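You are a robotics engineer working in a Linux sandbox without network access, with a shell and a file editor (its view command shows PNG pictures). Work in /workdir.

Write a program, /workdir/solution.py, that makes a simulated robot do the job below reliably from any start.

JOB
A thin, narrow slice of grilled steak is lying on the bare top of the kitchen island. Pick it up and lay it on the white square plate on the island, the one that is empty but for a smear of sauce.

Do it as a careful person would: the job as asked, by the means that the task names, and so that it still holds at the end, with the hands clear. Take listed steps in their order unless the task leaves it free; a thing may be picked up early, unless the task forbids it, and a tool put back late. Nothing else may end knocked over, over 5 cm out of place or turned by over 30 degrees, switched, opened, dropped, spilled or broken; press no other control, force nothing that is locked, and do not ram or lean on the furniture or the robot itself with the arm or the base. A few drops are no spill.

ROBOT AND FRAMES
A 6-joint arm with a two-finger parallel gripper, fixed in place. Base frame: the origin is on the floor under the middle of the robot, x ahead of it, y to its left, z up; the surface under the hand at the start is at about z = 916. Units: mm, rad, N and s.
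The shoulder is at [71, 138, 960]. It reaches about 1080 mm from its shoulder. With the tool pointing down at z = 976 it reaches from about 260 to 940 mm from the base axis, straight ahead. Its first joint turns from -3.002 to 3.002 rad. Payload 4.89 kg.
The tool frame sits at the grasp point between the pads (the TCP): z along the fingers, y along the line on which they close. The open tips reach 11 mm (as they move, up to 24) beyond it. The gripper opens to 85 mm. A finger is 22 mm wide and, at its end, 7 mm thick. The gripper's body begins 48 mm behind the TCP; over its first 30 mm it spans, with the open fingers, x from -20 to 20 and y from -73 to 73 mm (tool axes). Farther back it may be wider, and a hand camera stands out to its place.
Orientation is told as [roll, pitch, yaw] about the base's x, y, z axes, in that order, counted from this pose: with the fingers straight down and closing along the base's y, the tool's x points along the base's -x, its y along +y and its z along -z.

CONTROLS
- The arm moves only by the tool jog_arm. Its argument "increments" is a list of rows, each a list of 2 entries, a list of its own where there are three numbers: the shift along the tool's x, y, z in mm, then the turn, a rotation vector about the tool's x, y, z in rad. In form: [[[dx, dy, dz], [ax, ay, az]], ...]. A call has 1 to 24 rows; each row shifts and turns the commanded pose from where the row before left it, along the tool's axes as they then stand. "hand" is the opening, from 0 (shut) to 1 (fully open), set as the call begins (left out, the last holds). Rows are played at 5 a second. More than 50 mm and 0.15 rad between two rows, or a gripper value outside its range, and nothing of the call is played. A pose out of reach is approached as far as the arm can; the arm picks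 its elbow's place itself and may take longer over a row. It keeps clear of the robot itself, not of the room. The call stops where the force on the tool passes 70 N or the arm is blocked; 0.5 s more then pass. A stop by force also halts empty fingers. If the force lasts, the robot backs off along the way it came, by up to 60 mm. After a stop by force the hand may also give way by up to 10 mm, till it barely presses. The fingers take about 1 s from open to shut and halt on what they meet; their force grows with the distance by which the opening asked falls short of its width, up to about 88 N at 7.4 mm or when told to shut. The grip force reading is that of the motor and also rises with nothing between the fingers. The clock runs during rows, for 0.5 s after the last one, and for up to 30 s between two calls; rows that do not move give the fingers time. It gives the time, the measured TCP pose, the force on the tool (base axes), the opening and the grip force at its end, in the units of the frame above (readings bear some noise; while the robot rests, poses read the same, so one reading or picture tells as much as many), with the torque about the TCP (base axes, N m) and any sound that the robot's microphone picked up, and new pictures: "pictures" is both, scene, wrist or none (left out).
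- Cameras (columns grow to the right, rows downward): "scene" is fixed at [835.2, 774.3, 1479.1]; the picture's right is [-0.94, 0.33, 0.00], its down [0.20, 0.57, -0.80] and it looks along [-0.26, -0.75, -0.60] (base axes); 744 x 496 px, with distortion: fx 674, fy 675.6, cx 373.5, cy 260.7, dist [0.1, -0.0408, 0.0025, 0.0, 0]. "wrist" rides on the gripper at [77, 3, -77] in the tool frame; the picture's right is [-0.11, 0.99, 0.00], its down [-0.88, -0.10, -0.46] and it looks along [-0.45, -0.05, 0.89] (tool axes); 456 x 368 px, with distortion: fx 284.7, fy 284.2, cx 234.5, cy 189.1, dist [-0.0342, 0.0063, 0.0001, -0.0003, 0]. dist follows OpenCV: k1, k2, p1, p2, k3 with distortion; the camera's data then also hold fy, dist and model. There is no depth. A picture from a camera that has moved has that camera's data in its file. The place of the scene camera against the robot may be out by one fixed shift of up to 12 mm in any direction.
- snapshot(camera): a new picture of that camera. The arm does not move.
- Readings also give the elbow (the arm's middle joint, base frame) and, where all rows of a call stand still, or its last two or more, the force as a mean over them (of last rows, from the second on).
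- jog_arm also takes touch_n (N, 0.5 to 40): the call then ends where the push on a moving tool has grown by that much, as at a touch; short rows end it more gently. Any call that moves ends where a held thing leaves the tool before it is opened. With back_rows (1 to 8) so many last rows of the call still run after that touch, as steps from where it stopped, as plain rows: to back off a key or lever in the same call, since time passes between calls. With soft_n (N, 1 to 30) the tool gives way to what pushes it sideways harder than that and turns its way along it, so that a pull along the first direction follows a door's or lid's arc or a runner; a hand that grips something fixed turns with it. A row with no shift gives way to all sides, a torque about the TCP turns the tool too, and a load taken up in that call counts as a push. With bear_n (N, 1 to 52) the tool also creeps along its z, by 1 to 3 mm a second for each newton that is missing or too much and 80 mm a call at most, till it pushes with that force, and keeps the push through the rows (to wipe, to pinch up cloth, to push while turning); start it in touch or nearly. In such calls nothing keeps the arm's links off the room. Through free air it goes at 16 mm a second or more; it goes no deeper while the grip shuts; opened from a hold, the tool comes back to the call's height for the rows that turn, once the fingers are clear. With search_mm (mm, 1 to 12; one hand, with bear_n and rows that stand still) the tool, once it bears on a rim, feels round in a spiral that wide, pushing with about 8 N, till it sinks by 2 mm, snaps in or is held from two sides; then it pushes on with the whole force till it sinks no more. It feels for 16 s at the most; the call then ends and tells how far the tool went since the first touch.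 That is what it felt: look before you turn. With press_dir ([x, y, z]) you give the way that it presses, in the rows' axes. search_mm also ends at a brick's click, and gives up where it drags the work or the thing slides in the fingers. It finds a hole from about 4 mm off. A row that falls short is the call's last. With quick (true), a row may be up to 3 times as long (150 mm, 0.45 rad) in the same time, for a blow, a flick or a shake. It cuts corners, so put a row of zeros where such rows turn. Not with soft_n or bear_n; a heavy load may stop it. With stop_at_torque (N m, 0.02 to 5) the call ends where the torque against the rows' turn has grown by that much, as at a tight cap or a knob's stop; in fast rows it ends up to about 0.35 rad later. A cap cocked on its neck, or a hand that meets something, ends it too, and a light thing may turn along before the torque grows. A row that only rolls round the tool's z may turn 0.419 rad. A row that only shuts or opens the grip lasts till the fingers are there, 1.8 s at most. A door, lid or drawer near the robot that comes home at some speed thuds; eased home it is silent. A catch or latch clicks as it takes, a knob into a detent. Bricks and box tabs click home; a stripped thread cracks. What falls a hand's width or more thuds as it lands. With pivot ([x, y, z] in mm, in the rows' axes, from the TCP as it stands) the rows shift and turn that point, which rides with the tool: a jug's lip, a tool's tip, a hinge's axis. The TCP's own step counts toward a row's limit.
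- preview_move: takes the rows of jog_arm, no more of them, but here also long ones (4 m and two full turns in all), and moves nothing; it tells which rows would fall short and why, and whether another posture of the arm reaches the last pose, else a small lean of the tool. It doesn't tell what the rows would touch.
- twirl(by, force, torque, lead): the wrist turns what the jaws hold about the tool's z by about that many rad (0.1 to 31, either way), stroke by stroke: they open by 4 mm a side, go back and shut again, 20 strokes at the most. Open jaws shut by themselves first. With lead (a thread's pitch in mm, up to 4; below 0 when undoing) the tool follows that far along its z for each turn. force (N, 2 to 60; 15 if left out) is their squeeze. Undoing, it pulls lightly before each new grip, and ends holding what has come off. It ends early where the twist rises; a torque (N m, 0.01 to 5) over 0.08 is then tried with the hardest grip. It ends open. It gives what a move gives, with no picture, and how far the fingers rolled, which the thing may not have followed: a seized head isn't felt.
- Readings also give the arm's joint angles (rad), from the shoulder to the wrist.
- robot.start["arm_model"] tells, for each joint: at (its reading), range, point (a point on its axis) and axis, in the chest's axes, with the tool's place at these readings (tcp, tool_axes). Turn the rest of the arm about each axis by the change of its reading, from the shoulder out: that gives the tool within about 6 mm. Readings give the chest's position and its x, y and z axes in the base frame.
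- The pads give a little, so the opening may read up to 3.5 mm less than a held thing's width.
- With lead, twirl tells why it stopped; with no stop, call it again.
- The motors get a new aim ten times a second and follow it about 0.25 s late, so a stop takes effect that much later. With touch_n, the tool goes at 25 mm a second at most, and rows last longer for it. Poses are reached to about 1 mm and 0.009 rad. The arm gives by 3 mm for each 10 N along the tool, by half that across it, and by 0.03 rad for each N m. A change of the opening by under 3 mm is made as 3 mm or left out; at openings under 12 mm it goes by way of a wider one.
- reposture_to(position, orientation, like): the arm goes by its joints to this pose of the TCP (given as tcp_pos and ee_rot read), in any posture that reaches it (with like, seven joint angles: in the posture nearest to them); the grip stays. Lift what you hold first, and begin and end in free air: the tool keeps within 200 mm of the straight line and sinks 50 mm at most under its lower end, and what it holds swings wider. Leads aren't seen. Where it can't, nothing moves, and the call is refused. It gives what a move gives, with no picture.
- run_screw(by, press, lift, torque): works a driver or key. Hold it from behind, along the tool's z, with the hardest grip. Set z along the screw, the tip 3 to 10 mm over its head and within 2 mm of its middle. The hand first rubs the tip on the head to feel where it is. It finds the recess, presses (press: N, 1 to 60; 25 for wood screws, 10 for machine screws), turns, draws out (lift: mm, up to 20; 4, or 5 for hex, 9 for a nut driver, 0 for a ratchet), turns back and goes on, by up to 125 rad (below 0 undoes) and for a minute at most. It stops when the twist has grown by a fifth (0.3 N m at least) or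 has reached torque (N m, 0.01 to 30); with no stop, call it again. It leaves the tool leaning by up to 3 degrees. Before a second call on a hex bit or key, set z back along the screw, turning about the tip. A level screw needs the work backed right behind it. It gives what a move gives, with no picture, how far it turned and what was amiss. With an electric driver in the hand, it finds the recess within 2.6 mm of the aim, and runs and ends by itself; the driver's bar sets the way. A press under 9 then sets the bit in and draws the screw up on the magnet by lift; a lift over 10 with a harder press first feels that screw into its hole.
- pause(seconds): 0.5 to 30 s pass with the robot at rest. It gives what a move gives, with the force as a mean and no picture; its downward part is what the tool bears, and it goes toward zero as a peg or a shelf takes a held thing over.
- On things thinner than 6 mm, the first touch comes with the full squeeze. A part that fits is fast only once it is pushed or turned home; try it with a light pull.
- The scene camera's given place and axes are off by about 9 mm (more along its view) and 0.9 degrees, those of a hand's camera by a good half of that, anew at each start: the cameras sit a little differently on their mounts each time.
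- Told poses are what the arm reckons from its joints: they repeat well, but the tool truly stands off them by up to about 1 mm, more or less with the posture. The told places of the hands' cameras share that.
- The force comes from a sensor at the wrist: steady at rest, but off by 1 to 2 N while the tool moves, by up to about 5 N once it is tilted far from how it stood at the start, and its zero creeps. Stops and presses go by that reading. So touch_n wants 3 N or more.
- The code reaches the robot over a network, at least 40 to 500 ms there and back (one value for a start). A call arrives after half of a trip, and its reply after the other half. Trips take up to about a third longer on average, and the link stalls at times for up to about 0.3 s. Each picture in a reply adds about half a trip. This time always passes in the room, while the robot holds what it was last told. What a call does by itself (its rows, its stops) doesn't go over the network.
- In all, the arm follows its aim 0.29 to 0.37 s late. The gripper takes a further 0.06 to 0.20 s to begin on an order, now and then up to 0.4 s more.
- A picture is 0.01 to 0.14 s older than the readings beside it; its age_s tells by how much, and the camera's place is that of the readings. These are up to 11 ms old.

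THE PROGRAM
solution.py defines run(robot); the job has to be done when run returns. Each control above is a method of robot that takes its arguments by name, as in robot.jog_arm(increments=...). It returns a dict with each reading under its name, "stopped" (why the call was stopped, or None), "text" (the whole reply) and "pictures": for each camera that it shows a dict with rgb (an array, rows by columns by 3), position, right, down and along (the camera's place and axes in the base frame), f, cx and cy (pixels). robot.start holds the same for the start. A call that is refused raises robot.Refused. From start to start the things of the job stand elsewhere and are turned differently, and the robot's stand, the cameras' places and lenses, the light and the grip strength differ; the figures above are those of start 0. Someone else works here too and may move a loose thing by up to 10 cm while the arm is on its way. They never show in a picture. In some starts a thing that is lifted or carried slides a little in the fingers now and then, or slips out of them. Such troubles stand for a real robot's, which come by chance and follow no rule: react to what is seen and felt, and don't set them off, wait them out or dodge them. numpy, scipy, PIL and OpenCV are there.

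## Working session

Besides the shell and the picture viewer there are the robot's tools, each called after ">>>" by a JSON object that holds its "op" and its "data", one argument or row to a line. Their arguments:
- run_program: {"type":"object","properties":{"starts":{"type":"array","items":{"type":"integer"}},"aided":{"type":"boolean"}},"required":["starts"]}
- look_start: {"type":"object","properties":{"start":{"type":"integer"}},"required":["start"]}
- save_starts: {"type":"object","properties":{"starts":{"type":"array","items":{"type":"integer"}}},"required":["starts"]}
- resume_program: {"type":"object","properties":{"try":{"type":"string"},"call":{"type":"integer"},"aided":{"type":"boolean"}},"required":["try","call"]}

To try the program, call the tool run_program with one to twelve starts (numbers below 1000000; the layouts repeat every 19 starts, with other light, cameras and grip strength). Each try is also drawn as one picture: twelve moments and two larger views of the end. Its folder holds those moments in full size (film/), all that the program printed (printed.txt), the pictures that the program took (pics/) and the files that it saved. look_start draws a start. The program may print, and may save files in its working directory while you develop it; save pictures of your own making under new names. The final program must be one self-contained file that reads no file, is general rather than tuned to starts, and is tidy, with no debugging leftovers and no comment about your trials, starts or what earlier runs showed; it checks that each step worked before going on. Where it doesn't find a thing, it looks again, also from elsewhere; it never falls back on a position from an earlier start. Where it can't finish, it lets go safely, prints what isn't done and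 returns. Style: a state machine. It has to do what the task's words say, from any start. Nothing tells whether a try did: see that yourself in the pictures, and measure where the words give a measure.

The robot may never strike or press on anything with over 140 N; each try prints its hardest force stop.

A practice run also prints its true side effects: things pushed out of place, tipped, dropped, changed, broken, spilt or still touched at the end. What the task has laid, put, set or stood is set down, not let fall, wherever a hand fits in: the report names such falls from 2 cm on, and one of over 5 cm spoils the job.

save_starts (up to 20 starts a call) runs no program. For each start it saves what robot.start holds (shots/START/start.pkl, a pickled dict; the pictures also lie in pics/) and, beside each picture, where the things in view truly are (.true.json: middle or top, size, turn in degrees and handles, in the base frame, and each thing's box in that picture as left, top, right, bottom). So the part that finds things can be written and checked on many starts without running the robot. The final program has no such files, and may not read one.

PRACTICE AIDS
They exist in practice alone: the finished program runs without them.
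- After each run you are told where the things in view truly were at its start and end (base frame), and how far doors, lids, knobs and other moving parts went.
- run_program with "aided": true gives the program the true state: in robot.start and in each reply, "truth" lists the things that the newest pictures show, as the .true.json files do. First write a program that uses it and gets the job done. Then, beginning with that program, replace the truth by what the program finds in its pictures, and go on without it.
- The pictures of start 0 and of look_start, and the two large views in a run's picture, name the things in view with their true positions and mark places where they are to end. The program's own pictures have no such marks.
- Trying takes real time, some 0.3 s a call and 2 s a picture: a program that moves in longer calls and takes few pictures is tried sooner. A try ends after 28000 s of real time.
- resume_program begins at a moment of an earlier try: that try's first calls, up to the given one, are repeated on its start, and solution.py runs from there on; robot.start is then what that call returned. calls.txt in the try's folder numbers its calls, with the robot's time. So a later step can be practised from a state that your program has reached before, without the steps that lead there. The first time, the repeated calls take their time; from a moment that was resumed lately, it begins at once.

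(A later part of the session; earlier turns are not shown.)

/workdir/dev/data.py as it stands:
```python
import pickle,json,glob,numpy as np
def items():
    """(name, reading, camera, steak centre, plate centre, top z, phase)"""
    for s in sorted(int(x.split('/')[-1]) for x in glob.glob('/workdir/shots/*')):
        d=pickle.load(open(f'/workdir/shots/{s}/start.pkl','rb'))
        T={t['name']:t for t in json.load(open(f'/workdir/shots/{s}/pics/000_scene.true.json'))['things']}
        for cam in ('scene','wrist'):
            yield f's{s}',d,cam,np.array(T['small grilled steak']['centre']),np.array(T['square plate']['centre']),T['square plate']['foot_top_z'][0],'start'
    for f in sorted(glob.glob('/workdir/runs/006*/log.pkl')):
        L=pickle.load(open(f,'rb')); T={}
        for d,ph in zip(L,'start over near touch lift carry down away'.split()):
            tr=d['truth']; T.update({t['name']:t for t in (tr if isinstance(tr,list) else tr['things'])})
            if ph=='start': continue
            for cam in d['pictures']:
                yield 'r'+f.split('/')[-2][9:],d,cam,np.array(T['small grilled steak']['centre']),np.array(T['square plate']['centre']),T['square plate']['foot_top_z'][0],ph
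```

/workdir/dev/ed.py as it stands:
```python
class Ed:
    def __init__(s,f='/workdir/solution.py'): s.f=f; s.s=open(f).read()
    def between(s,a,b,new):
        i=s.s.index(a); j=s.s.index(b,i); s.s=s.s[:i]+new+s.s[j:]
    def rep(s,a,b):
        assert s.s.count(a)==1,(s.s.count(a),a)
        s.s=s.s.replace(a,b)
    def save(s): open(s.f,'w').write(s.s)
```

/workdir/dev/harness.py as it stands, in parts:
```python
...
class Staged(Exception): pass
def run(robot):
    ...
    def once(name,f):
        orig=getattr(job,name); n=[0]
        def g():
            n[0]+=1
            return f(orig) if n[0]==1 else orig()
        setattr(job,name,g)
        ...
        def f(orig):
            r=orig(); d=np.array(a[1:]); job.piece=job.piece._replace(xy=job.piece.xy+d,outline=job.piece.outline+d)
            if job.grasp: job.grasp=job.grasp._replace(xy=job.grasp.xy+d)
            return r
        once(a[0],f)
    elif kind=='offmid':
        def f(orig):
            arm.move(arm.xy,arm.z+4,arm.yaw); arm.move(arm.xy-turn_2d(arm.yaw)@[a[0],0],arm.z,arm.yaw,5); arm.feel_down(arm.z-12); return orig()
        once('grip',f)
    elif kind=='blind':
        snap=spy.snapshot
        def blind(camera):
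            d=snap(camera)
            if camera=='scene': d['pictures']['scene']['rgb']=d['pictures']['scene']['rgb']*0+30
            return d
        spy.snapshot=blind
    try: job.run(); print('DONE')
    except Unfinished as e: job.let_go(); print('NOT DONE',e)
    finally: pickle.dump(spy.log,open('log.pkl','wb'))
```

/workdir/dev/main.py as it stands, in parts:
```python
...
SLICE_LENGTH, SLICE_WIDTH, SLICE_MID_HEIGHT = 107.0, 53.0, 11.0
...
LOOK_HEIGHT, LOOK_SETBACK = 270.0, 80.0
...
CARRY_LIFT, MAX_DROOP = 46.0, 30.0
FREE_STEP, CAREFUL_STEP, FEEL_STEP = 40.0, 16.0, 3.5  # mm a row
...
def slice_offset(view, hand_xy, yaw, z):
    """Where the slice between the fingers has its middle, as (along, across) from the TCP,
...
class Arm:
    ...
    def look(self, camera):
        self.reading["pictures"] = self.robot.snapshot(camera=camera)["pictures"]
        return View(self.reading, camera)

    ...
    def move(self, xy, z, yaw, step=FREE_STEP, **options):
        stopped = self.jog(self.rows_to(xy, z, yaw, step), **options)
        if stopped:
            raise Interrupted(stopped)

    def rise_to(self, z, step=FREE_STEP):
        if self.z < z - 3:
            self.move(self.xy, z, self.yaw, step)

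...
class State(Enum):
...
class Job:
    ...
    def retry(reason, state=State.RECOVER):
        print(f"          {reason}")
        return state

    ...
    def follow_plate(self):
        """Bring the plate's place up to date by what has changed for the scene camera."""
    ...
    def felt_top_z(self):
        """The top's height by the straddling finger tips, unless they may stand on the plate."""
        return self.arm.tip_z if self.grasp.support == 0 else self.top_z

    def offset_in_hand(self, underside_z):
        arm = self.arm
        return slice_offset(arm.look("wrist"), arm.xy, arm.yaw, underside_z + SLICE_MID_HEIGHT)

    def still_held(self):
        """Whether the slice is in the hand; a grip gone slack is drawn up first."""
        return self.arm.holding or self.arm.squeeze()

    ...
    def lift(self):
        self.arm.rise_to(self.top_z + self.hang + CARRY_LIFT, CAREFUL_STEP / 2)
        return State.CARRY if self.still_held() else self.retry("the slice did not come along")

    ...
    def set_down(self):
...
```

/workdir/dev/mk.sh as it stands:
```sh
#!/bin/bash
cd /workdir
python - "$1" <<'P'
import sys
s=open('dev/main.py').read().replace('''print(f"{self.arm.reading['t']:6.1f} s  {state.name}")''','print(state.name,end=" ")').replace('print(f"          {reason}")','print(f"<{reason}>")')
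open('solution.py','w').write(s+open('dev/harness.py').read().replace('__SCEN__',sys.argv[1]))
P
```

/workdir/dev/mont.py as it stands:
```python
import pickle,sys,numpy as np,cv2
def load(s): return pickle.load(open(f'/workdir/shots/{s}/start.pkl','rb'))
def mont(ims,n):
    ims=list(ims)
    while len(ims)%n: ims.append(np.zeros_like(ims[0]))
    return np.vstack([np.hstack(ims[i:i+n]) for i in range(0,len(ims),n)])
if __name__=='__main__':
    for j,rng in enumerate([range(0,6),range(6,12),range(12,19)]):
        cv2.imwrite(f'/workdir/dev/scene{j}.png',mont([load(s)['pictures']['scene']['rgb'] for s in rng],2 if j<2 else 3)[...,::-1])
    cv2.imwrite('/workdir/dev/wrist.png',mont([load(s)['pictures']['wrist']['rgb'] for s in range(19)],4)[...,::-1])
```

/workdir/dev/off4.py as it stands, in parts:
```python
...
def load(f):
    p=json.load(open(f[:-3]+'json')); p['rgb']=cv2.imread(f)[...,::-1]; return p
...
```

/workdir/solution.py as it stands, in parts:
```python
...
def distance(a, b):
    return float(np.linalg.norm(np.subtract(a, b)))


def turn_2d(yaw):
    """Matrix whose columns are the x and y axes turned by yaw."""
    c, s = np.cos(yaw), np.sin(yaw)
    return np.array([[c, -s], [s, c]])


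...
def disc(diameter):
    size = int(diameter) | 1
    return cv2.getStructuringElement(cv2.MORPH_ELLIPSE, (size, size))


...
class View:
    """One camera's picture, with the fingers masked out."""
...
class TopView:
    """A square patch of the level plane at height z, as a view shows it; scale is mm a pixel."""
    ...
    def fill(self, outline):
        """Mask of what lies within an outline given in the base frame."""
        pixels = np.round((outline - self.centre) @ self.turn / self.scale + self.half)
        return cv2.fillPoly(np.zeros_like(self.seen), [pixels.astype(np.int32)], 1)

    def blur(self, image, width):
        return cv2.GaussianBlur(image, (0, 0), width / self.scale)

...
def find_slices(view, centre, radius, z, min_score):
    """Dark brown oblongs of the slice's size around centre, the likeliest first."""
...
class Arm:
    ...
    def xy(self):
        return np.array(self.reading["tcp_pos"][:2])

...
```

View /workdir/dev/m.png

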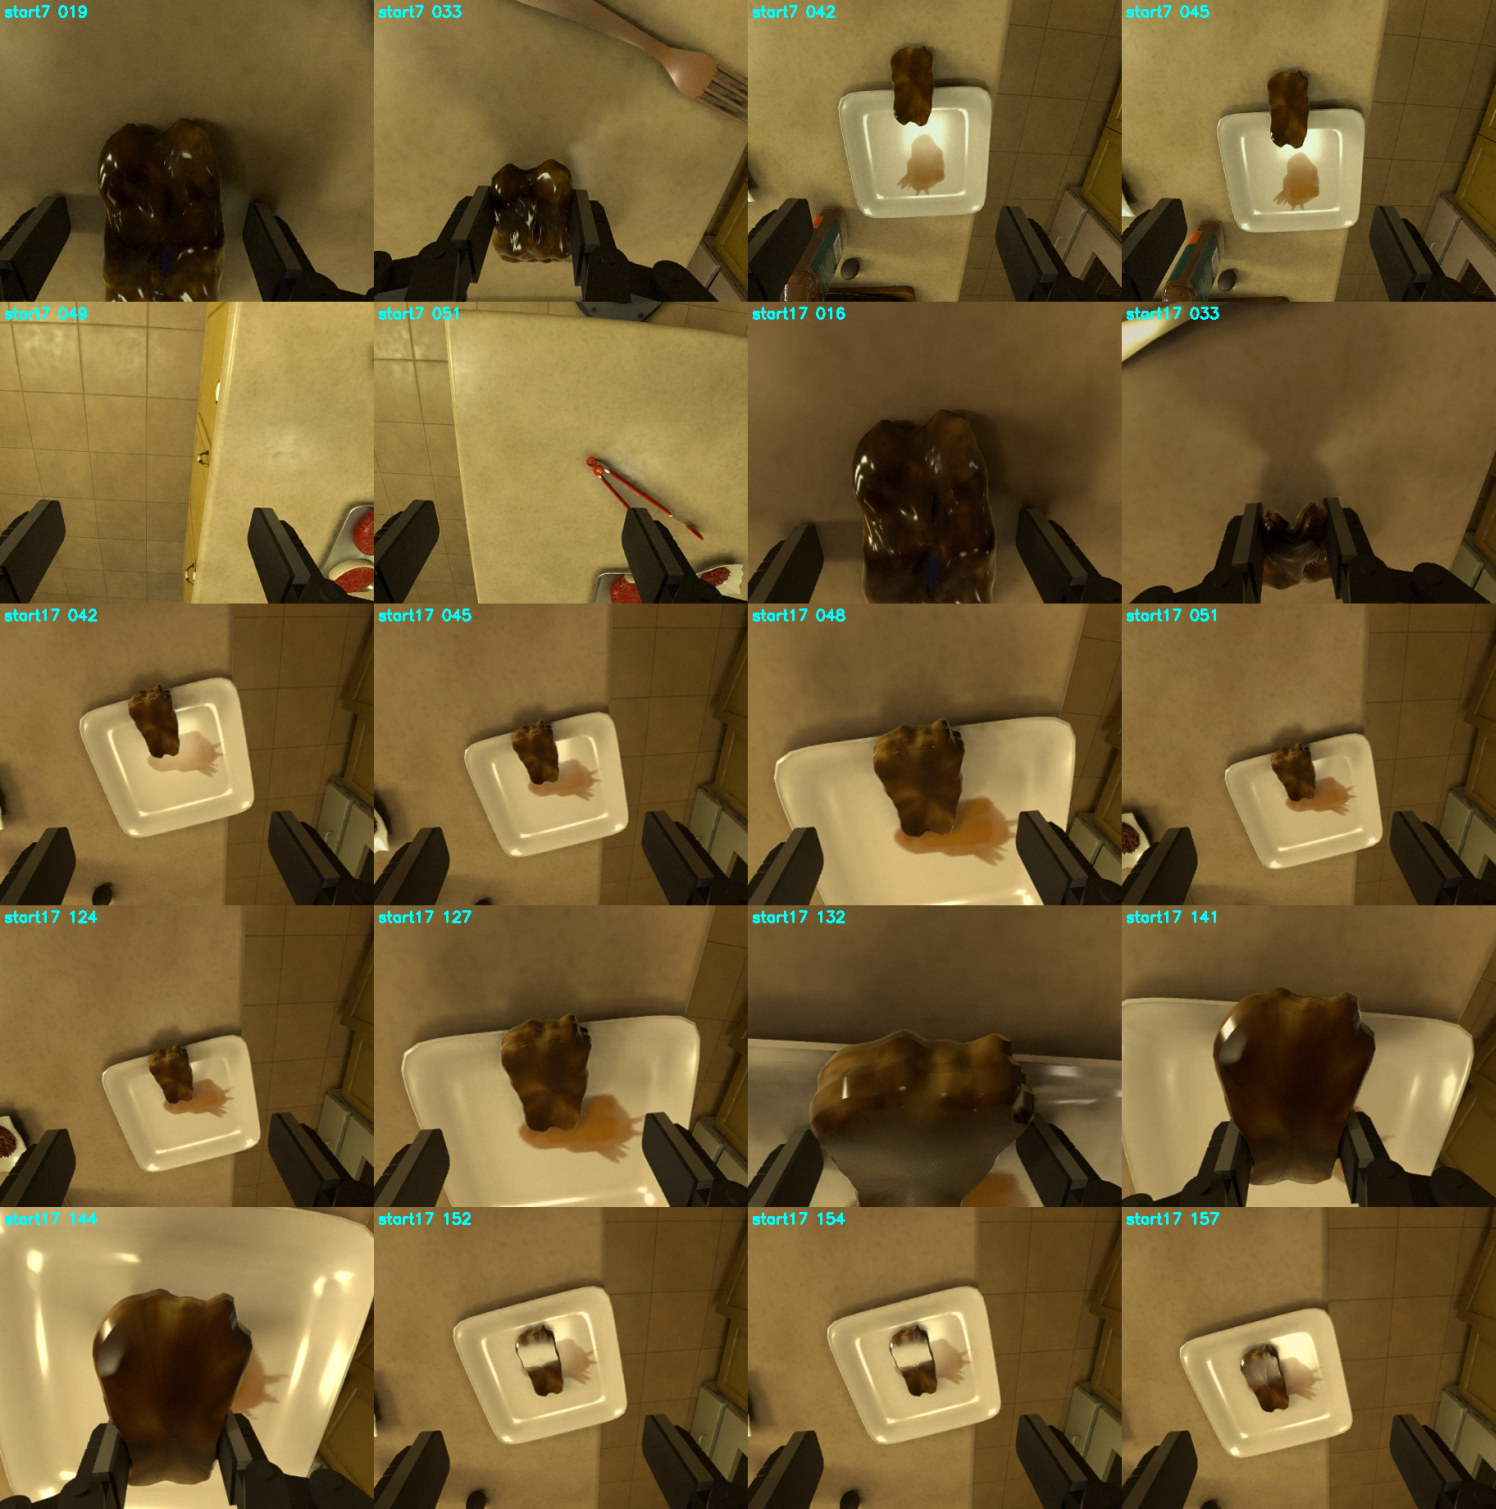

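```bash
cd /workdir && cat > dev/feat.py <<'E'
import sys,pickle,glob,numpy as np,cv2
sys.path.insert(0,'/workdir');sys.path.insert(0,'/workdir/dev')
import solution as S
from data import items
from off4 import readings
cv2.setNumThreads(1)
out=[];ALL=[]
def lg(top,piece):
    if sum(S.distance(piece.xy,o['xy'])<40 for o in out)>=3: return False
    body = top.fill(piece.outline)
    fringe = cv2.dilate(body, S.disc(6 / top.scale))
    if top.seen[fringe > body].mean()<0.9: return False
    around = (cv2.dilate(body, S.disc(36 / top.scale)) > fringe) & (top.seen > 0)
    darkness = np.percentile(top.tone[around], 60) - top.tone
    redness = (top.rgb[..., 0] + 2) / (top.rgb[..., 1] + 2)
    redness = redness / np.percentile(redness[around], 40)
    mottle = np.abs(top.tone - top.blur(top.tone, 4))
    core = cv2.erode(body, S.disc(14 / top.scale)) > 0
    thirds = np.array_split(np.argsort(top.xy[core] @ S.turn_2d(piece.yaw)[:, 0]), 3)
    out.append(dict(xy=piece.xy,score=piece.score,ring=np.percentile(darkness[around], 65)/np.median(darkness[body > 0]),red75=np.percentile(redness[body > 0], 75),
      dark=[np.median(darkness[core][t]) for t in thirds],red=[np.median(redness[core][t]) for t in thirds],mot=[mottle[core][t].mean() for t in thirds],
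      spread=np.subtract(*np.percentile(top.tone[core],[85,15]))))
    return False
S.looks_grilled=lg
def go(name,cam,v,c,rad,z,true,under=False):
    out.clear(); S.find_slices(v,c,rad,z,.15 if cam=='scene' else .25)
    for o in out:
        t=S.TopView(v,o['xy'],80,z,1.25)
        ALL.append(dict(o,name=name,cam=cam,kind='false' if S.distance(o['xy'],true[:2])>(45 if cam=='scene' else 25) else 'under' if under else 'top',im=t.rgb.astype(np.uint8)))
if sys.argv[1]=='a':
  for f in sorted(glob.glob('runs/009*/log.pkl')+glob.glob('runs/01*/log.pkl')):
    rd={}; T=None
    for i,(w,d) in enumerate(pickle.load(open(f,'rb'))[:160 if '012' in f else 70]):
        rd.update(d)
        tr=d.get('truth') or []; tr=tr if isinstance(tr,list) else tr['things']
        for t in tr:
            if t['name']=='small grilled steak': T=np.array(t['centre'])
        u=('012_start7' in f or '012_start17' in f) and i>30
        if w=='wrist' and rd['tcp_pos'][2]>995 and rd['opening']>70: go(f'{f[5:-8]} {i}',w,S.View(rd,'wrist'),np.array(rd['tcp_pos'][:2])+[60,0],260,T[2]+1,T,u)
        if w=='scene' and u and i%3==0: go(f'{f[5:-8]} {i}',w,S.View(rd,w),T[:2],260,T[2]+1,T,u)
else:
  for n,d,cam,c,p,zt,ph in items():
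    if ph=='start': go(n,cam,S.View(d,cam),*((S.WORK_CENTRE,S.WORK_RADIUS) if cam=='scene' else (np.array(d['tcp_pos'][:2])+[150,0],400)),927,c)
    elif cam=='wrist' and ph in('over','near','away'): go(n+ph,cam,S.View(d,cam),c[:2],300,c[2]+1,c)
pickle.dump(ALL,open(f'dev/feat_{sys.argv[1]}.pkl','wb'))
E
(python dev/feat.py a & python dev/feat.py b; wait); python - <<'E'
import json,glob,numpy as np
o=[]
for f in sorted(glob.glob('/workdir/shots/*/pics/000_scene.true.json')):
    c=[t for t in json.load(open(f))['things'] if 'grilled' in t['name']][0]
    o.append((c['top_z']-c['centre'][2]))
print(sorted(o))
E
```

```text
[13.0, 13.0, 13.0, 13.0, 13.0, 13.0, 13.0, 13.0, 13.0, 13.0, 13.0, 13.0, 13.0, 13.0, 13.0, 13.0, 13.0, 13.0, 13.0, 13.0, 13.0, 13.0, 13.0, 13.0, 13.0, 13.0, 13.0, 13.0, 13.0, 13.0, 13.0, 13.0, 13.0, 13.0, 13.0, 13.0, 13.0, 13.0, 13.0, 13.0, 13.0, 13.0, 13.0, 13.0, 13.0, 13.0, 13.0, 13.0, 13.0, 13.0, 13.0, 13.0, 13.0, 13.0, 13.0, 13.0, 13.0, 13.0, 13.0, 13.0, 13.0, 13.0, 13.0, 13.0, 13.0, 13.0, 13.0, 13.0, 13.0, 13.0, 13.0, 13.0, 14.0, 14.0, 14.0, 14.0, 14.0, 14.0, 14.0, 14.0, 14.0, 14.0, 14.0, 14.0, 14.0, 14.0, 14.0, 14.0, 14.0, 14.0, 14.0]
```

```bash
cd /workdir && cat > dev/feat2.py <<'E'
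import pickle,numpy as np,cv2,sys
sys.path.insert(0,'dev')
from mont import mont
np.set_printoptions(precision=3,suppress=True,linewidth=200)
A=pickle.load(open('dev/feat_a.pkl','rb'))+pickle.load(open('dev/feat_b.pkl','rb'))
base=lambda o:o['ring']<.6 and o['red75']<2.1 and min(o['dark'])>.4 and min(o['red'])>1.09
for cam in('wrist','scene'):
  for k in('top','under','false'):
    B=[o for o in A if o['cam']==cam and o['kind']==k]; C=[o for o in B if base(o)]
    print(cam,k,len(B),len(C))
    if C:
      for n,f in dict(minmot=lambda o:min(o['mot']),meanmot=lambda o:np.mean(o['mot']),mindark=lambda o:min(o['dark']),spread=lambda o:o['spread'],minred=lambda o:min(o['red']),score=lambda o:o['score'],prod=lambda o:min(np.multiply(o['mot'],o['dark']))).items():
        print('    ',n.ljust(8),np.percentile([f(o) for o in C],[0,2,10,50,90,98,100]))
F=sorted([o for o in A if o['kind']=='false' and base(o)],key=lambda o:-min(o['mot']))
ims=[];seen=set()
for o in F:
    if o['name'] in seen or len(ims)>=44: continue
    seen.add(o['name']); im=np.ascontiguousarray(o['im'][...,::-1]); cv2.putText(im,'%s %.3f %.2f'%(o['cam'][0],min(o['mot']),min(o['dark'])),(2,12),0,.4,(255,255,0)); cv2.putText(im,'%.2f %s'%(o['score'],o['name'].replace('_start','/')),(2,124),0,.4,(255,255,0)); ims.append(im)
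cv2.imwrite('dev/m.png',mont(ims,11))
E
python dev/feat2.py
```

```text
wrist top 699 698
     minmot   [0.094 0.11  0.125 0.153 0.184 0.193 0.21 ]
     meanmot  [0.103 0.123 0.142 0.17  0.197 0.206 0.225]
     mindark  [0.544 0.632 0.722 0.905 1.168 1.289 1.382]
     spread   [0.489 0.507 0.556 0.62  0.666 0.714 0.808]
     minred   [1.106 1.153 1.211 1.289 1.378 1.457 1.56 ]
     score    [0.267 0.413 0.648 0.824 0.92  0.947 0.966]
     prod     [0.062 0.083 0.105 0.146 0.196 0.22  0.256]
wrist under 198 188
     minmot   [0.043 0.048 0.052 0.058 0.062 0.064 0.071]
     meanmot  [0.057 0.059 0.06  0.064 0.079 0.085 0.088]
     mindark  [0.614 0.632 0.696 1.12  1.196 1.208 1.226]
     spread   [0.361 0.367 0.377 0.423 0.51  0.553 0.641]
     minred   [1.113 1.128 1.183 1.604 1.648 1.659 1.676]
     score    [0.281 0.341 0.59  0.734 0.848 0.858 0.871]
     prod     [0.03  0.048 0.053 0.067 0.076 0.079 0.08 ]
wrist false 477 213
     minmot   [0.009 0.009 0.01  0.013 0.015 0.088 0.128]
     meanmot  [0.012 0.013 0.015 0.017 0.019 0.095 0.165]
     mindark  [0.4   0.403 0.419 0.44  0.472 0.648 0.928]
     spread   [0.059 0.064 0.073 0.086 0.098 0.538 0.978]
     minred   [1.117 1.169 1.239 1.283 1.417 1.467 1.49 ]
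     score    [0.263 0.273 0.312 0.394 0.464 0.597 0.755]
     prod     [0.004 0.004 0.005 0.006 0.007 0.057 0.119]
scene top 261 260
     minmot   [0.08  0.085 0.092 0.106 0.166 0.182 0.188]
     meanmot  [0.091 0.096 0.103 0.129 0.181 0.193 0.199]
     mindark  [0.447 0.556 0.643 0.8   0.936 0.995 1.029]
     spread   [0.37  0.438 0.459 0.532 0.641 0.746 0.791]
     minred   [1.11  1.16  1.19  1.267 1.365 1.459 1.49 ]
     score    [0.232 0.414 0.451 0.601 0.703 0.763 0.781]
     prod     [0.044 0.059 0.066 0.099 0.15  0.172 0.181]
scene under 63 59
     minmot   [0.044 0.044 0.045 0.047 0.05  0.057 0.062]
     meanmot  [0.051 0.052 0.057 0.059 0.061 0.064 0.071]
     mindark  [0.739 0.817 0.896 1.163 1.184 1.206 1.213]
     spread   [0.331 0.351 0.382 0.399 0.411 0.422 0.477]
     minred   [1.393 1.396 1.477 1.532 1.546 1.553 1.56 ]
     score    [0.151 0.212 0.428 0.489 0.541 0.587 0.589]
     prod     [0.039 0.044 0.049 0.055 0.057 0.062 0.068]
scene false 1014 370
     minmot   [0.009 0.009 0.011 0.016 0.163 0.184 0.187]
     meanmot  [0.012 0.013 0.015 0.019 0.193 0.211 0.213]
     mindark  [0.401 0.404 0.412 0.439 0.692 1.049 1.426]
     spread   [0.061 0.068 0.075 0.092 0.875 1.681 1.718]
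     minred   [1.091 1.103 1.144 1.29  1.391 1.452 1.576]
     score    [0.151 0.197 0.28  0.341 0.462 0.581 0.672]
     prod     [0.004 0.004 0.005 0.007 0.095 0.132 0.215]
```

View /workdir/dev/m.png

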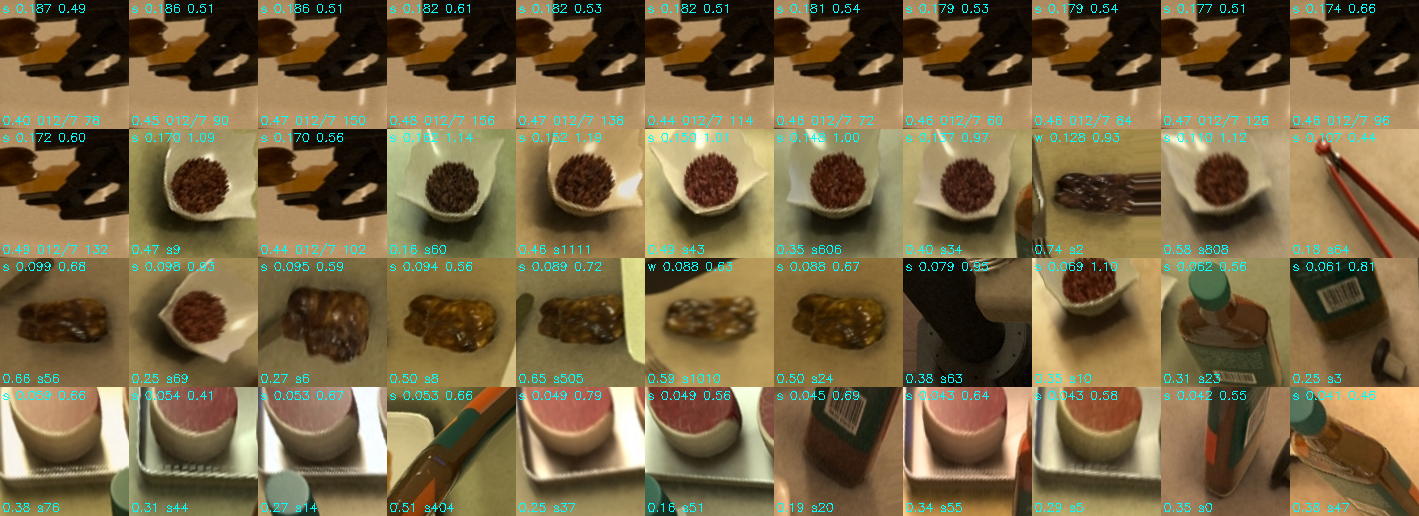

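```bash
cd /workdir && python - <<'E'
exec(open('dev/feat2.py').read().split('for cam in')[0])
print(sorted([(round(float(min(o['mot'])),3),round(float(min(o['dark'])),2),round(float(o['score']),2),o['name']) for o in A if o['cam']=='wrist' and o['kind']=='false' and o['ring']<.7 and min(o['dark'])>.3 and min(o['red'])>1.05])[-25:])
print([(o['name'],np.round(o['dark'],2).tolist(),np.round(o['red'],2).tolist(),round(float(o['red75']),2)) for o in A if o['cam']=='wrist' and o['kind']=='under' and not base(o)])
print(np.percentile([o['red75'] for o in A if o['kind']=='under'],[50,90,100]),np.percentile([o['red75'] for o in A if o['kind']=='top'],[50,90,100]))
E
PYTHONPATH=dev python - <<'E'
from ed import Ed
e=Ed()
e.rep("mottle[core][third].mean() > 0.06","mottle[core][third].mean() > 0.033")
e.rep("and mottled unlike a shadow.","and mottled unlike sauce or a shadow.")
e.rep("range(-20, 21, 5)","range(-10, 11, 5)")
e.rep("LOOK_HEIGHT, LOOK_SETBACK = 270.0, 80.0\n","""LOOK_HEIGHT, LOOK_SETBACK, GOOD_VIEW_RADIUS = 270.0, 80.0, 105.0
SIDE_STEPS = [(0, 0), (-85, 0), (0, -85), (0, 85)]
""")
e.rep("CARRY_LIFT, MAX_DROOP = 46.0, 30.0","CARRY_LIFT, MAX_DROOP = 46.0, 30.0\nMAX_OFF_ALONG, MAX_OFF_ACROSS = 19.0, 16.0")
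e.rep('''        """Places to look for a thing: where it was last, where the scene camera suggests,
        and failing that all over the arm's reach."""
        if last:
            yield last.xy
''','''        """Places to look for a thing: where it was last, around there in case of glare,
        where the scene camera suggests, and failing that all over the arm's reach."""
        if last:
            yield from last.xy + np.array(SIDE_STEPS)
''')
e.rep("if distance(plate.xy, guess) > 60:","if distance(plate.xy, guess) > GOOD_VIEW_RADIUS:")
e.rep('''                self.piece = piece
                if distance(piece.xy, guess) > 60:''','''                unmoved = self.piece and distance(piece.xy, self.piece.xy) < 25
                self.piece, self.sightings = piece, self.sightings + 1 if unmoved else 1
                if distance(piece.xy, guess) > GOOD_VIEW_RADIUS:''')
e.rep('''        self.grasp = None
''','''        self.sightings = 0          # how often in a row the slice was found at that place
        self.grasp = None
''')
e.rep('''    def bed_height(self, piece):''','''    @property
    def place_is_sure(self):
        """Whether views from high up outweigh those from close by, which glare can spoil."""
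        return self.sightings >= 3

    def bed_height(self, piece):''')
e.rep('''        if piece is None:
            return self.retry("the slice does not show under the hand", State.FIND_SLICE)
''','''        if piece is None and not self.place_is_sure:
            return self.retry("the slice does not show under the hand", State.FIND_SLICE)
        piece = piece or self.piece
''')
e.between("        offset = self.offset_in_hand(self.felt_top_z() + bed)","        return State.GRIP",'''        planned = (self.piece.xy - grasp.xy) @ turn_2d(grasp.yaw)
        self.off_middle = planned[0]
        if not self.sits_in_hand(self.felt_top_z() + bed, planned) and not self.place_is_sure:
            return self.retry("the slice does not lie between the fingers as planned")
''')
e.between("    def offset_in_hand(self","    def still_held(self)",'''    def sits_in_hand(self, underside_z, expected=(0.0, 0.0)):
        """Whether the slice shows between the fingers about where expected; refines off_middle."""
        arm = self.arm
        offset = slice_offset(arm.look("wrist"), arm.xy, arm.yaw, underside_z + SLICE_MID_HEIGHT)
        if offset is None:
            return False
        self.off_middle = (self.off_middle + offset[0]) / 2
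        return np.all(np.abs(offset - expected) < [MAX_OFF_ALONG, MAX_OFF_ACROSS])

''')
e.between("    def lift(self):","    def set_down(self):",'''    def lift(self):
        arm = self.arm
        arm.rise_to(self.top_z + self.hang + CARRY_LIFT, CAREFUL_STEP / 2)
        if not self.still_held():
            return self.retry("the slice did not come along")
        if not self.sits_in_hand(arm.z - self.hang) and not self.place_is_sure:
            return self.retry("the slice does not hang by its middle")
        return State.CARRY

    def carry(self):
        """Bring the slice's middle over the plate's middle, and see that it is there."""
        arm = self.arm
        self.follow_plate()
        goal = self.plate.xy - turn_2d(arm.yaw) @ [self.off_middle, 0]
        if distance(goal, arm.xy) < 8:
            return State.SET_DOWN
        # A slice that is held off its middle droops, and has to pass higher over the rim.
        droop = min(self.off_middle ** 2 / 20, MAX_DROOP)
        arm.rise_to(self.top_z + self.hang + CARRY_LIFT + droop, CAREFUL_STEP / 2)
        arm.move(goal, arm.z, arm.yaw, CAREFUL_STEP)
        if not self.still_held():
            return self.retry("the slice has left the hand")
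        if not self.sits_in_hand(arm.z - self.hang):
            return self.retry("the slice sits off its middle in the hand", State.CARRY)
        return State.CARRY

''')
e.save()
E
cp solution.py dev/main.py
python - <<'E'
s=open('/workdir/dev/harness.py').read()
s=s.replace("        once('grip',f)\n","""        once('grip',f)
        if len(a)>1:
            def g(orig):
                orig(); job.off_middle=25; return State.CARRY
            once('lift',g)
""")
open('/workdir/dev/harness.py','w').write(s)
E
bash dev/mk.sh "{3:('put',-145,-20,88), 7:('offmid',22,1), 12:('offmid',28), 17:('offmid',36,1), 5:('offmid',-38), 2:('offmid',30,1), 18:('offmid',40,1), 14:('offmid',34,1), 1:('drop',-125,0,0,1), 4:('drop',-100,10,25,0)}"; python -c "import solution"
```

```text
[(0.042, 0.42, 0.32, '012_start7 51'), (0.042, 0.43, 0.31, '012_start7 51'), (0.049, 0.32, 0.41, 's13'), (0.052, 0.35, 0.26, '009_start4 36'), (0.055, 0.3, 0.29, 'r13away'), (0.065, 0.77, 0.59, 's63'), (0.066, 0.63, 0.29, 's27'), (0.076, 0.33, 0.33, '009_start3 39'), (0.076, 1.22, 0.26, '009_start2 11'), (0.081, 0.36, 0.29, '009_start3 39'), (0.087, 0.37, 0.36, 's26'), (0.087, 0.59, 0.6, 's1010'), (0.088, 0.34, 0.38, 's37'), (0.088, 0.63, 0.59, 's1010'), (0.088, 0.64, 0.6, 's1010'), (0.091, 0.34, 0.3, 's37'), (0.106, 0.38, 0.46, '012_start7 42'), (0.108, 0.37, 0.47, '012_start7 42'), (0.109, 0.36, 0.5, '012_start7 42'), (0.126, 0.93, 0.75, 's2'), (0.127, 0.92, 0.75, 's2'), (0.128, 0.93, 0.74, 's2'), (0.132, 0.6, 0.69, '012_start7 45'), (0.132, 0.65, 0.58, '012_start7 45'), (0.183, 0.56, 0.28, '012_start7 45')]
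[('012_start17 41', [0.6100000143051147, 0.9900000095367432, 0.8600000143051147], [1.0700000524520874, 1.350000023841858, 1.3700000047683716], 1.37), ('012_start17 47', [0.6100000143051147, 1.0099999904632568, 0.8700000047683716], [1.0800000429153442, 1.3700000047683716, 1.3799999952316284], 1.39), ('012_start17 59', [0.6000000238418579, 1.0, 0.8700000047683716], [1.0700000524520874, 1.3700000047683716, 1.3799999952316284], 1.39), ('012_start17 110', [0.6000000238418579, 1.0099999904632568, 0.8600000143051147], [1.0800000429153442, 1.3700000047683716, 1.3799999952316284], 1.39), ('012_start17 137', [0.5400000214576721, 0.6499999761581421, 1.2100000381469727], [1.0800000429153442, 1.1299999952316284, 1.5299999713897705], 1.48), ('012_start17 137', [0.5400000214576721, 0.6600000262260437, 1.2100000381469727], [1.0800000429153442, 1.1299999952316284, 1.5399999618530273], 1.48), ('012_start17 137', [0.5400000214576721, 0.6800000071525574, 1.2100000381469727], [1.0800000429153442, 1.1399999856948853, 1.5299999713897705], 1.48), ('012_start17 156', [0.38999998569488525, 0.49000000953674316, 1.2200000286102295], [1.0499999523162842, 1.0800000429153442, 1.5499999523162842], 1.47), ('012_start17 156', [0.3799999952316284, 0.5099999904632568, 1.2100000381469727], [1.0499999523162842, 1.090000033378601, 1.5499999523162842], 1.47), ('012_start17 156', [0.4000000059604645, 0.5099999904632568, 1.2100000381469727], [1.059999942779541, 1.090000033378601, 1.5499999523162842], 1.46)]
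[1.686 1.756 1.785] [1.364 1.462 1.684]
```

>>> {"op": "run_program", "data": {
  "starts": [3,7,12,17,5,2,18,14,1,4],
  "aided": true
}}

```text
start 3: the program ran to its end; ended at 159 s after 94 calls; force stops 0; side effects: none; picture: runs/013_start3/film.png
truly, at the start (base frame, mm): small grilled steak middle [497.0, 355.0, 916.0]; square plate middle [736.0, 391.0, 919.0], turned -115.0 degrees; tongs middle [505.0, -187.0, 921.0], turned -49.0 degrees; fork middle [361.0, 26.0, 914.0], turned 62.0 degrees; leaf dish middle [748.0, 136.0, 922.0], turned -28.0 degrees; raw steak middle [800.0, -140.0, 921.0]; bottle cap middle [919.0, 186.0, 1108.0], turned -20.0 degrees; steel meat tray middle [861.0, -141.0, 913.0], turned -1.0 degrees
truly, at the end (base frame, mm): small grilled steak middle [732.0, 395.0, 922.0]; square plate middle [739.0, 389.0, 919.0], turned -114.0 degrees; bottle cap middle [919.0, 186.0, 1108.0], turned -20.0 degrees; fork middle [386.0, 367.0, 914.0], turned 53.0 degrees; leaf dish middle [748.0, 136.0, 922.0], turned -28.0 degrees; barbecue sauce bottle middle [919.0, 186.0, 1010.0], turned -20.0 degrees; cork stopper middle [969.0, 253.0, 921.0], turned -133.0 degrees
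SCENARIO 3 put [-145, -20, 88]
FIND_PLATE FIND_SLICE AIM STRADDLE GRIP LIFT CARRY STAGED [604.0, 449.0, 916.0] [739.0, 389.0, 919.0] [386.0, 367.0, 914.0]
FIND_PLATE FIND_SLICE AIM MAKE_ROOM RELEASE FIND_PLATE FIND_SLICE AIM MAKE_ROOM RELEASE FIND_PLATE FIND_SLICE AIM STRADDLE GRIP LIFT CARRY CARRY SET_DOWN RELEASE FIND_PLATE FIND_SLICE DONE DONE

start 7: the program ran to its end; ended at 77 s after 55 calls; force stops 0; side effects: none; picture: runs/013_start7/film.png
truly, at the start (base frame, mm): small grilled steak middle [511.0, 391.0, 918.0]; square plate middle [728.0, 417.0, 921.0], turned -175.0 degrees; tongs middle [585.0, -109.0, 923.0], turned 50.0 degrees; raw steak middle [819.0, -101.0, 923.0]; fork middle [407.0, 135.0, 915.0], turned 96.0 degrees; leaf dish middle [777.0, 81.0, 924.0], turned 63.0 degrees; steel meat tray middle [881.0, -102.0, 915.0], turned -1.0 degrees
truly, at the end (base frame, mm): small grilled steak middle [717.0, 413.0, 924.0]; square plate middle [728.0, 417.0, 921.0], turned -175.0 degrees; bottle cap middle [878.0, 265.0, 1110.0], turned -2.0 degrees; barbecue sauce bottle middle [878.0, 265.0, 1012.0], turned -2.0 degrees; fork middle [407.0, 135.0, 915.0], turned 96.0 degrees; leaf dish middle [777.0, 81.0, 924.0], turned 63.0 degrees; cork stopper middle [984.0, 294.0, 923.0], turned -133.0 degrees
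SCENARIO 7 offmid [22, 1]
FIND_PLATE FIND_SLICE AIM STRADDLE GRIP <a move did not finish (stopped in row 1: the held thing left the tool; the commanded pose is now the measured one)>
RECOVER RELEASE FIND_PLATE FIND_SLICE AIM STRADDLE GRIP LIFT CARRY CARRY CARRY SET_DOWN RELEASE FIND_PLATE FIND_SLICE DONE DONE

start 12: the program ran to its end; ended at 90 s after 62 calls; force stops 0; side effects: none; picture: runs/013_start12/film.png
truly, at the start (base frame, mm): small grilled steak middle [507.0, 360.0, 915.0]; square plate middle [742.0, 396.0, 918.0], turned 99.0 degrees; fork middle [372.0, 327.0, 913.0], turned 65.0 degrees; fork middle [402.0, 102.0, 913.0], turned 94.0 degrees
truly, at the end (base frame, mm): small grilled steak middle [745.0, 394.0, 922.0]; square plate middle [742.0, 396.0, 918.0], turned 99.0 degrees; bottle cap middle [884.0, 224.0, 1107.0], turned -67.0 degrees; barbecue sauce bottle middle [884.0, 224.0, 1010.0], turned -67.0 degrees; fork middle [372.0, 327.0, 913.0], turned 65.0 degrees; leaf dish middle [793.0, 112.0, 921.0], turned -6.0 degrees; cork stopper middle [979.0, 257.0, 921.0], turned -133.0 degrees
SCENARIO 12 offmid [28]
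FIND_PLATE FIND_SLICE AIM STRADDLE GRIP LIFT <the slice does not hang by its middle>
RECOVER RELEASE FIND_PLATE FIND_SLICE AIM STRADDLE GRIP LIFT CARRY CARRY SET_DOWN RELEASE FIND_PLATE FIND_SLICE DONE DONE

start 17: the program ran to its end; ended at 107 s after 82 calls; force stops 0; side effects: none; picture: runs/013_start17/film.png
truly, at the start (base frame, mm): small grilled steak middle [523.0, 339.0, 927.0]; square plate middle [733.0, 392.0, 930.0], turned -78.0 degrees; tongs middle [508.0, -179.0, 933.0], turned 18.0 degrees; fork middle [387.0, 0.0, 925.0], turned 86.0 degrees; leaf dish middle [771.0, 79.0, 933.0], turned -41.0 degrees; raw steak middle [840.0, -148.0, 933.0]
truly, at the end (base frame, mm): small grilled steak middle [719.0, 384.0, 936.0]; square plate middle [733.0, 392.0, 930.0], turned -78.0 degrees; bottle cap middle [941.0, 130.0, 1119.0], turned 0.0 degrees; leaf dish middle [771.0, 79.0, 933.0], turned -41.0 degrees; fork middle [392.0, 290.0, 925.0], turned 113.0 degrees; barbecue sauce bottle middle [941.0, 130.0, 1022.0], turned 0.0 degrees; cork stopper middle [998.0, 251.0, 933.0], turned -132.0 degrees
SCENARIO 17 offmid [36, 1]
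FIND_PLATE FIND_SLICE AIM STRADDLE GRIP LIFT <the slice does not hang by its middle>
CARRY <a move did not finish (stopped in row 14: the held thing left the tool; the commanded pose is now the measured one)>
RECOVER RELEASE FIND_PLATE FIND_SLICE AIM STRADDLE <the slice does not lie between the fingers as planned>
RECOVER RELEASE FIND_PLATE FIND_SLICE AIM STRADDLE GRIP LIFT CARRY CARRY SET_DOWN RELEASE FIND_PLATE FIND_SLICE DONE DONE

start 5: the program ran to its end; ended at 90 s after 60 calls; force stops 0; side effects: none; picture: runs/013_start5/film.png
truly, at the start (base frame, mm): small grilled steak middle [468.0, 392.0, 927.0]; square plate middle [694.0, 423.0, 930.0], turned 90.0 degrees; fork middle [345.0, 386.0, 924.0], turned 79.0 degrees; fork middle [345.0, 158.0, 924.0], turned 84.0 degrees
truly, at the end (base frame, mm): small grilled steak middle [692.0, 429.0, 933.0]; square plate middle [694.0, 423.0, 930.0], turned 90.0 degrees; bottle cap middle [868.0, 317.0, 1119.0], turned -53.0 degrees; barbecue sauce bottle middle [868.0, 317.0, 1021.0], turned -53.0 degrees; fork middle [345.0, 386.0, 924.0], turned 79.0 degrees; leaf dish middle [705.0, 108.0, 933.0], turned 14.0 degrees; cork stopper middle [947.0, 331.0, 932.0], turned -128.0 degrees
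SCENARIO 5 offmid [-38]
FIND_PLATE FIND_SLICE AIM STRADDLE GRIP LIFT <the slice does not hang by its middle>
RECOVER RELEASE FIND_PLATE FIND_SLICE AIM STRADDLE GRIP LIFT CARRY CARRY SET_DOWN RELEASE FIND_PLATE FIND_SLICE DONE DONE

start 2: the program ran to its end; ended at 99 s after 81 calls; force stops 0; side effects: none; picture: runs/013_start2/film.png
truly, at the start (base frame, mm): small grilled steak middle [518.0, 390.0, 916.0]; square plate middle [713.0, 341.0, 919.0], turned 90.0 degrees; fork middle [432.0, 399.0, 913.0], turned 83.0 degrees; fork middle [417.0, 110.0, 913.0], turned 113.0 degrees
truly, at the end (base frame, mm): small grilled steak middle [695.0, 345.0, 924.0]; square plate middle [711.0, 342.0, 919.0], turned 90.0 degrees; fork middle [432.0, 399.0, 913.0], turned 83.0 degrees; fork middle [417.0, 110.0, 913.0], turned 113.0 degrees; leaf dish middle [809.0, 126.0, 922.0], turned 56.0 degrees; barbecue sauce bottle middle [916.0, 200.0, 1010.0], turned -45.0 degrees
SCENARIO 2 offmid [30, 1]
FIND_PLATE FIND_SLICE AIM STRADDLE GRIP LIFT <the slice does not hang by its middle>
CARRY <a move did not finish (stopped in row 14: the held thing left the tool; the commanded pose is now the measured one)>
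RECOVER RELEASE FIND_PLATE FIND_SLICE AIM <the slice does not show under the hand>
FIND_SLICE AIM <the slice does not show under the hand>
FIND_SLICE AIM STRADDLE GRIP LIFT CARRY CARRY SET_DOWN RELEASE FIND_PLATE FIND_SLICE DONE DONE

start 18: the program ran to its end; ended at 103 s after 90 calls; force stops 0; side effects: none; picture: runs/013_start18/film.png
truly, at the start (base frame, mm): small grilled steak middle [532.0, 284.0, 932.0]; square plate middle [764.0, 287.0, 935.0], turned -175.0 degrees; fork middle [401.0, 56.0, 930.0], turned 51.0 degrees; leaf dish middle [703.0, 4.0, 938.0], turned -51.0 degrees; bottle cap middle [873.0, 124.0, 1124.0], turned -55.0 degrees; tongs middle [518.0, -207.0, 938.0], turned -7.0 degrees; fork middle [439.0, 267.0, 930.0], turned 139.0 degrees; barbecue sauce bottle middle [873.0, 124.0, 1027.0], turned -55.0 degrees
truly, at the end (base frame, mm): small grilled steak middle [756.0, 283.0, 941.0]; square plate middle [764.0, 287.0, 935.0], turned -175.0 degrees; fork middle [438.0, 266.0, 930.0], turned 138.0 degrees; bottle cap middle [873.0, 124.0, 1124.0], turned -55.0 degrees; barbecue sauce bottle middle [873.0, 124.0, 1027.0], turned -55.0 degrees; fork middle [401.0, 56.0, 930.0], turned 51.0 degrees; leaf dish middle [703.0, 4.0, 938.0], turned -51.0 degrees
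SCENARIO 18 offmid [40, 1]
FIND_PLATE FIND_SLICE AIM STRADDLE GRIP LIFT <the slice does not hang by its middle>
CARRY <a move did not finish (stopped in row 10: the held thing left the tool; the commanded pose is now the measured one)>
RECOVER RELEASE FIND_PLATE FIND_SLICE AIM <the slice does not show under the hand>
FIND_SLICE AIM <the slice does not show under the hand>
FIND_SLICE AIM STRADDLE GRIP LIFT CARRY CARRY SET_DOWN RELEASE FIND_PLATE FIND_SLICE DONE DONE

start 14: the program ran to its end; ended at 88 s after 63 calls; force stops 0; side effects: none; picture: runs/013_start14/film.png
truly, at the start (base frame, mm): small grilled steak middle [551.0, 358.0, 930.0]; square plate middle [735.0, 397.0, 933.0], turned -163.0 degrees; fork middle [445.0, 387.0, 928.0], turned 66.0 degrees; fork middle [446.0, 71.0, 928.0], turned 147.0 degrees; leaf dish middle [801.0, 144.0, 936.0], turned -8.0 degrees; tongs middle [562.0, -81.0, 936.0], turned 54.0 degrees; bottle cap middle [933.0, 223.0, 1122.0], turned -61.0 degrees
truly, at the end (base frame, mm): small grilled steak middle [736.0, 397.0, 936.0]; square plate middle [735.0, 397.0, 933.0], turned -163.0 degrees; fork middle [445.0, 387.0, 928.0], turned 66.0 degrees; bottle cap middle [933.0, 223.0, 1122.0], turned -61.0 degrees; barbecue sauce bottle middle [933.0, 223.0, 1025.0], turned -61.0 degrees; leaf dish middle [801.0, 144.0, 936.0], turned -8.0 degrees
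SCENARIO 14 offmid [34, 1]
FIND_PLATE FIND_SLICE AIM STRADDLE GRIP LIFT <the slice does not hang by its middle>
CARRY <a move did not finish (stopped in row 4: the held thing left the tool; the commanded pose is now the measured one)>
RECOVER RELEASE FIND_PLATE FIND_SLICE AIM STRADDLE GRIP LIFT CARRY CARRY SET_DOWN RELEASE FIND_PLATE FIND_SLICE DONE DONE

start 1: the program ran to its end; ended at 99 s after 75 calls; force stops 0; side effects: none; picture: runs/013_start1/film.png
truly, at the start (base frame, mm): small grilled steak middle [487.0, 443.0, 926.0]; square plate middle [685.0, 453.0, 929.0], turned 92.0 degrees; tongs middle [497.0, -46.0, 931.0], turned -35.0 degrees; fork middle [370.0, 194.0, 923.0], turned 117.0 degrees; leaf dish middle [773.0, 138.0, 932.0], turned -38.0 degrees; bottle cap middle [859.0, 301.0, 1118.0], turned 38.0 degrees; raw steak middle [817.0, -36.0, 931.0]
truly, at the end (base frame, mm): small grilled steak middle [685.0, 451.0, 932.0]; square plate middle [685.0, 453.0, 929.0], turned 92.0 degrees; fork middle [394.0, 475.0, 923.0], turned 93.0 degrees; barbecue sauce bottle middle [859.0, 301.0, 1020.0], turned 38.0 degrees; fork middle [370.0, 194.0, 923.0], turned 117.0 degrees; leaf dish middle [773.0, 138.0, 932.0], turned -38.0 degrees; cork stopper middle [964.0, 367.0, 931.0], turned -130.0 degrees
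SCENARIO 1 drop [-125, 0, 0, 1]
FIND_PLATE FIND_SLICE AIM STRADDLE GRIP LIFT CARRY <a move did not finish (staged slip)>
RECOVER RELEASE FIND_PLATE FIND_SLICE AIM MAKE_ROOM RELEASE FIND_PLATE FIND_SLICE AIM STRADDLE GRIP LIFT CARRY CARRY SET_DOWN RELEASE FIND_PLATE FIND_SLICE DONE DONE

start 4: the program ran to its end; ended at 166 s after 106 calls; force stops 0; side effects: none; picture: runs/013_start4/film.png
truly, at the start (base frame, mm): small grilled steak middle [553.0, 342.0, 922.0]; square plate middle [744.0, 360.0, 925.0], turned -2.0 degrees; tongs middle [514.0, -102.0, 927.0], turned 11.0 degrees; fork middle [416.0, 46.0, 919.0], turned 91.0 degrees; raw steak middle [809.0, -180.0, 927.0]; leaf dish middle [759.0, 68.0, 928.0], turned -13.0 degrees; steel meat tray middle [870.0, -187.0, 919.0], turned -7.0 degrees; raw steak middle [933.0, -193.0, 927.0]
truly, at the end (base frame, mm): small grilled steak middle [760.0, 365.0, 928.0]; square plate middle [763.0, 359.0, 925.0], turned -3.0 degrees; barbecue sauce bottle middle [907.0, 157.0, 1016.0], turned 6.0 degrees; fork middle [415.0, 410.0, 919.0], turned 70.0 degrees; leaf dish middle [759.0, 68.0, 928.0], turned -13.0 degrees; cork stopper middle [1014.0, 196.0, 927.0], turned -139.0 degrees
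SCENARIO 4 drop [-100, 10, 25, 0]
FIND_PLATE FIND_SLICE AIM STRADDLE GRIP LIFT CARRY <staged silent slip>
RECOVER RELEASE FIND_PLATE FIND_SLICE AIM STRADDLE GRIP LIFT <the slice did not come along>
RECOVER RELEASE FIND_PLATE FIND_SLICE AIM MAKE_ROOM RELEASE FIND_PLATE FIND_SLICE AIM STRADDLE GRIP LIFT CARRY CARRY SET_DOWN RELEASE FIND_PLATE FIND_SLICE DONE DONE
```

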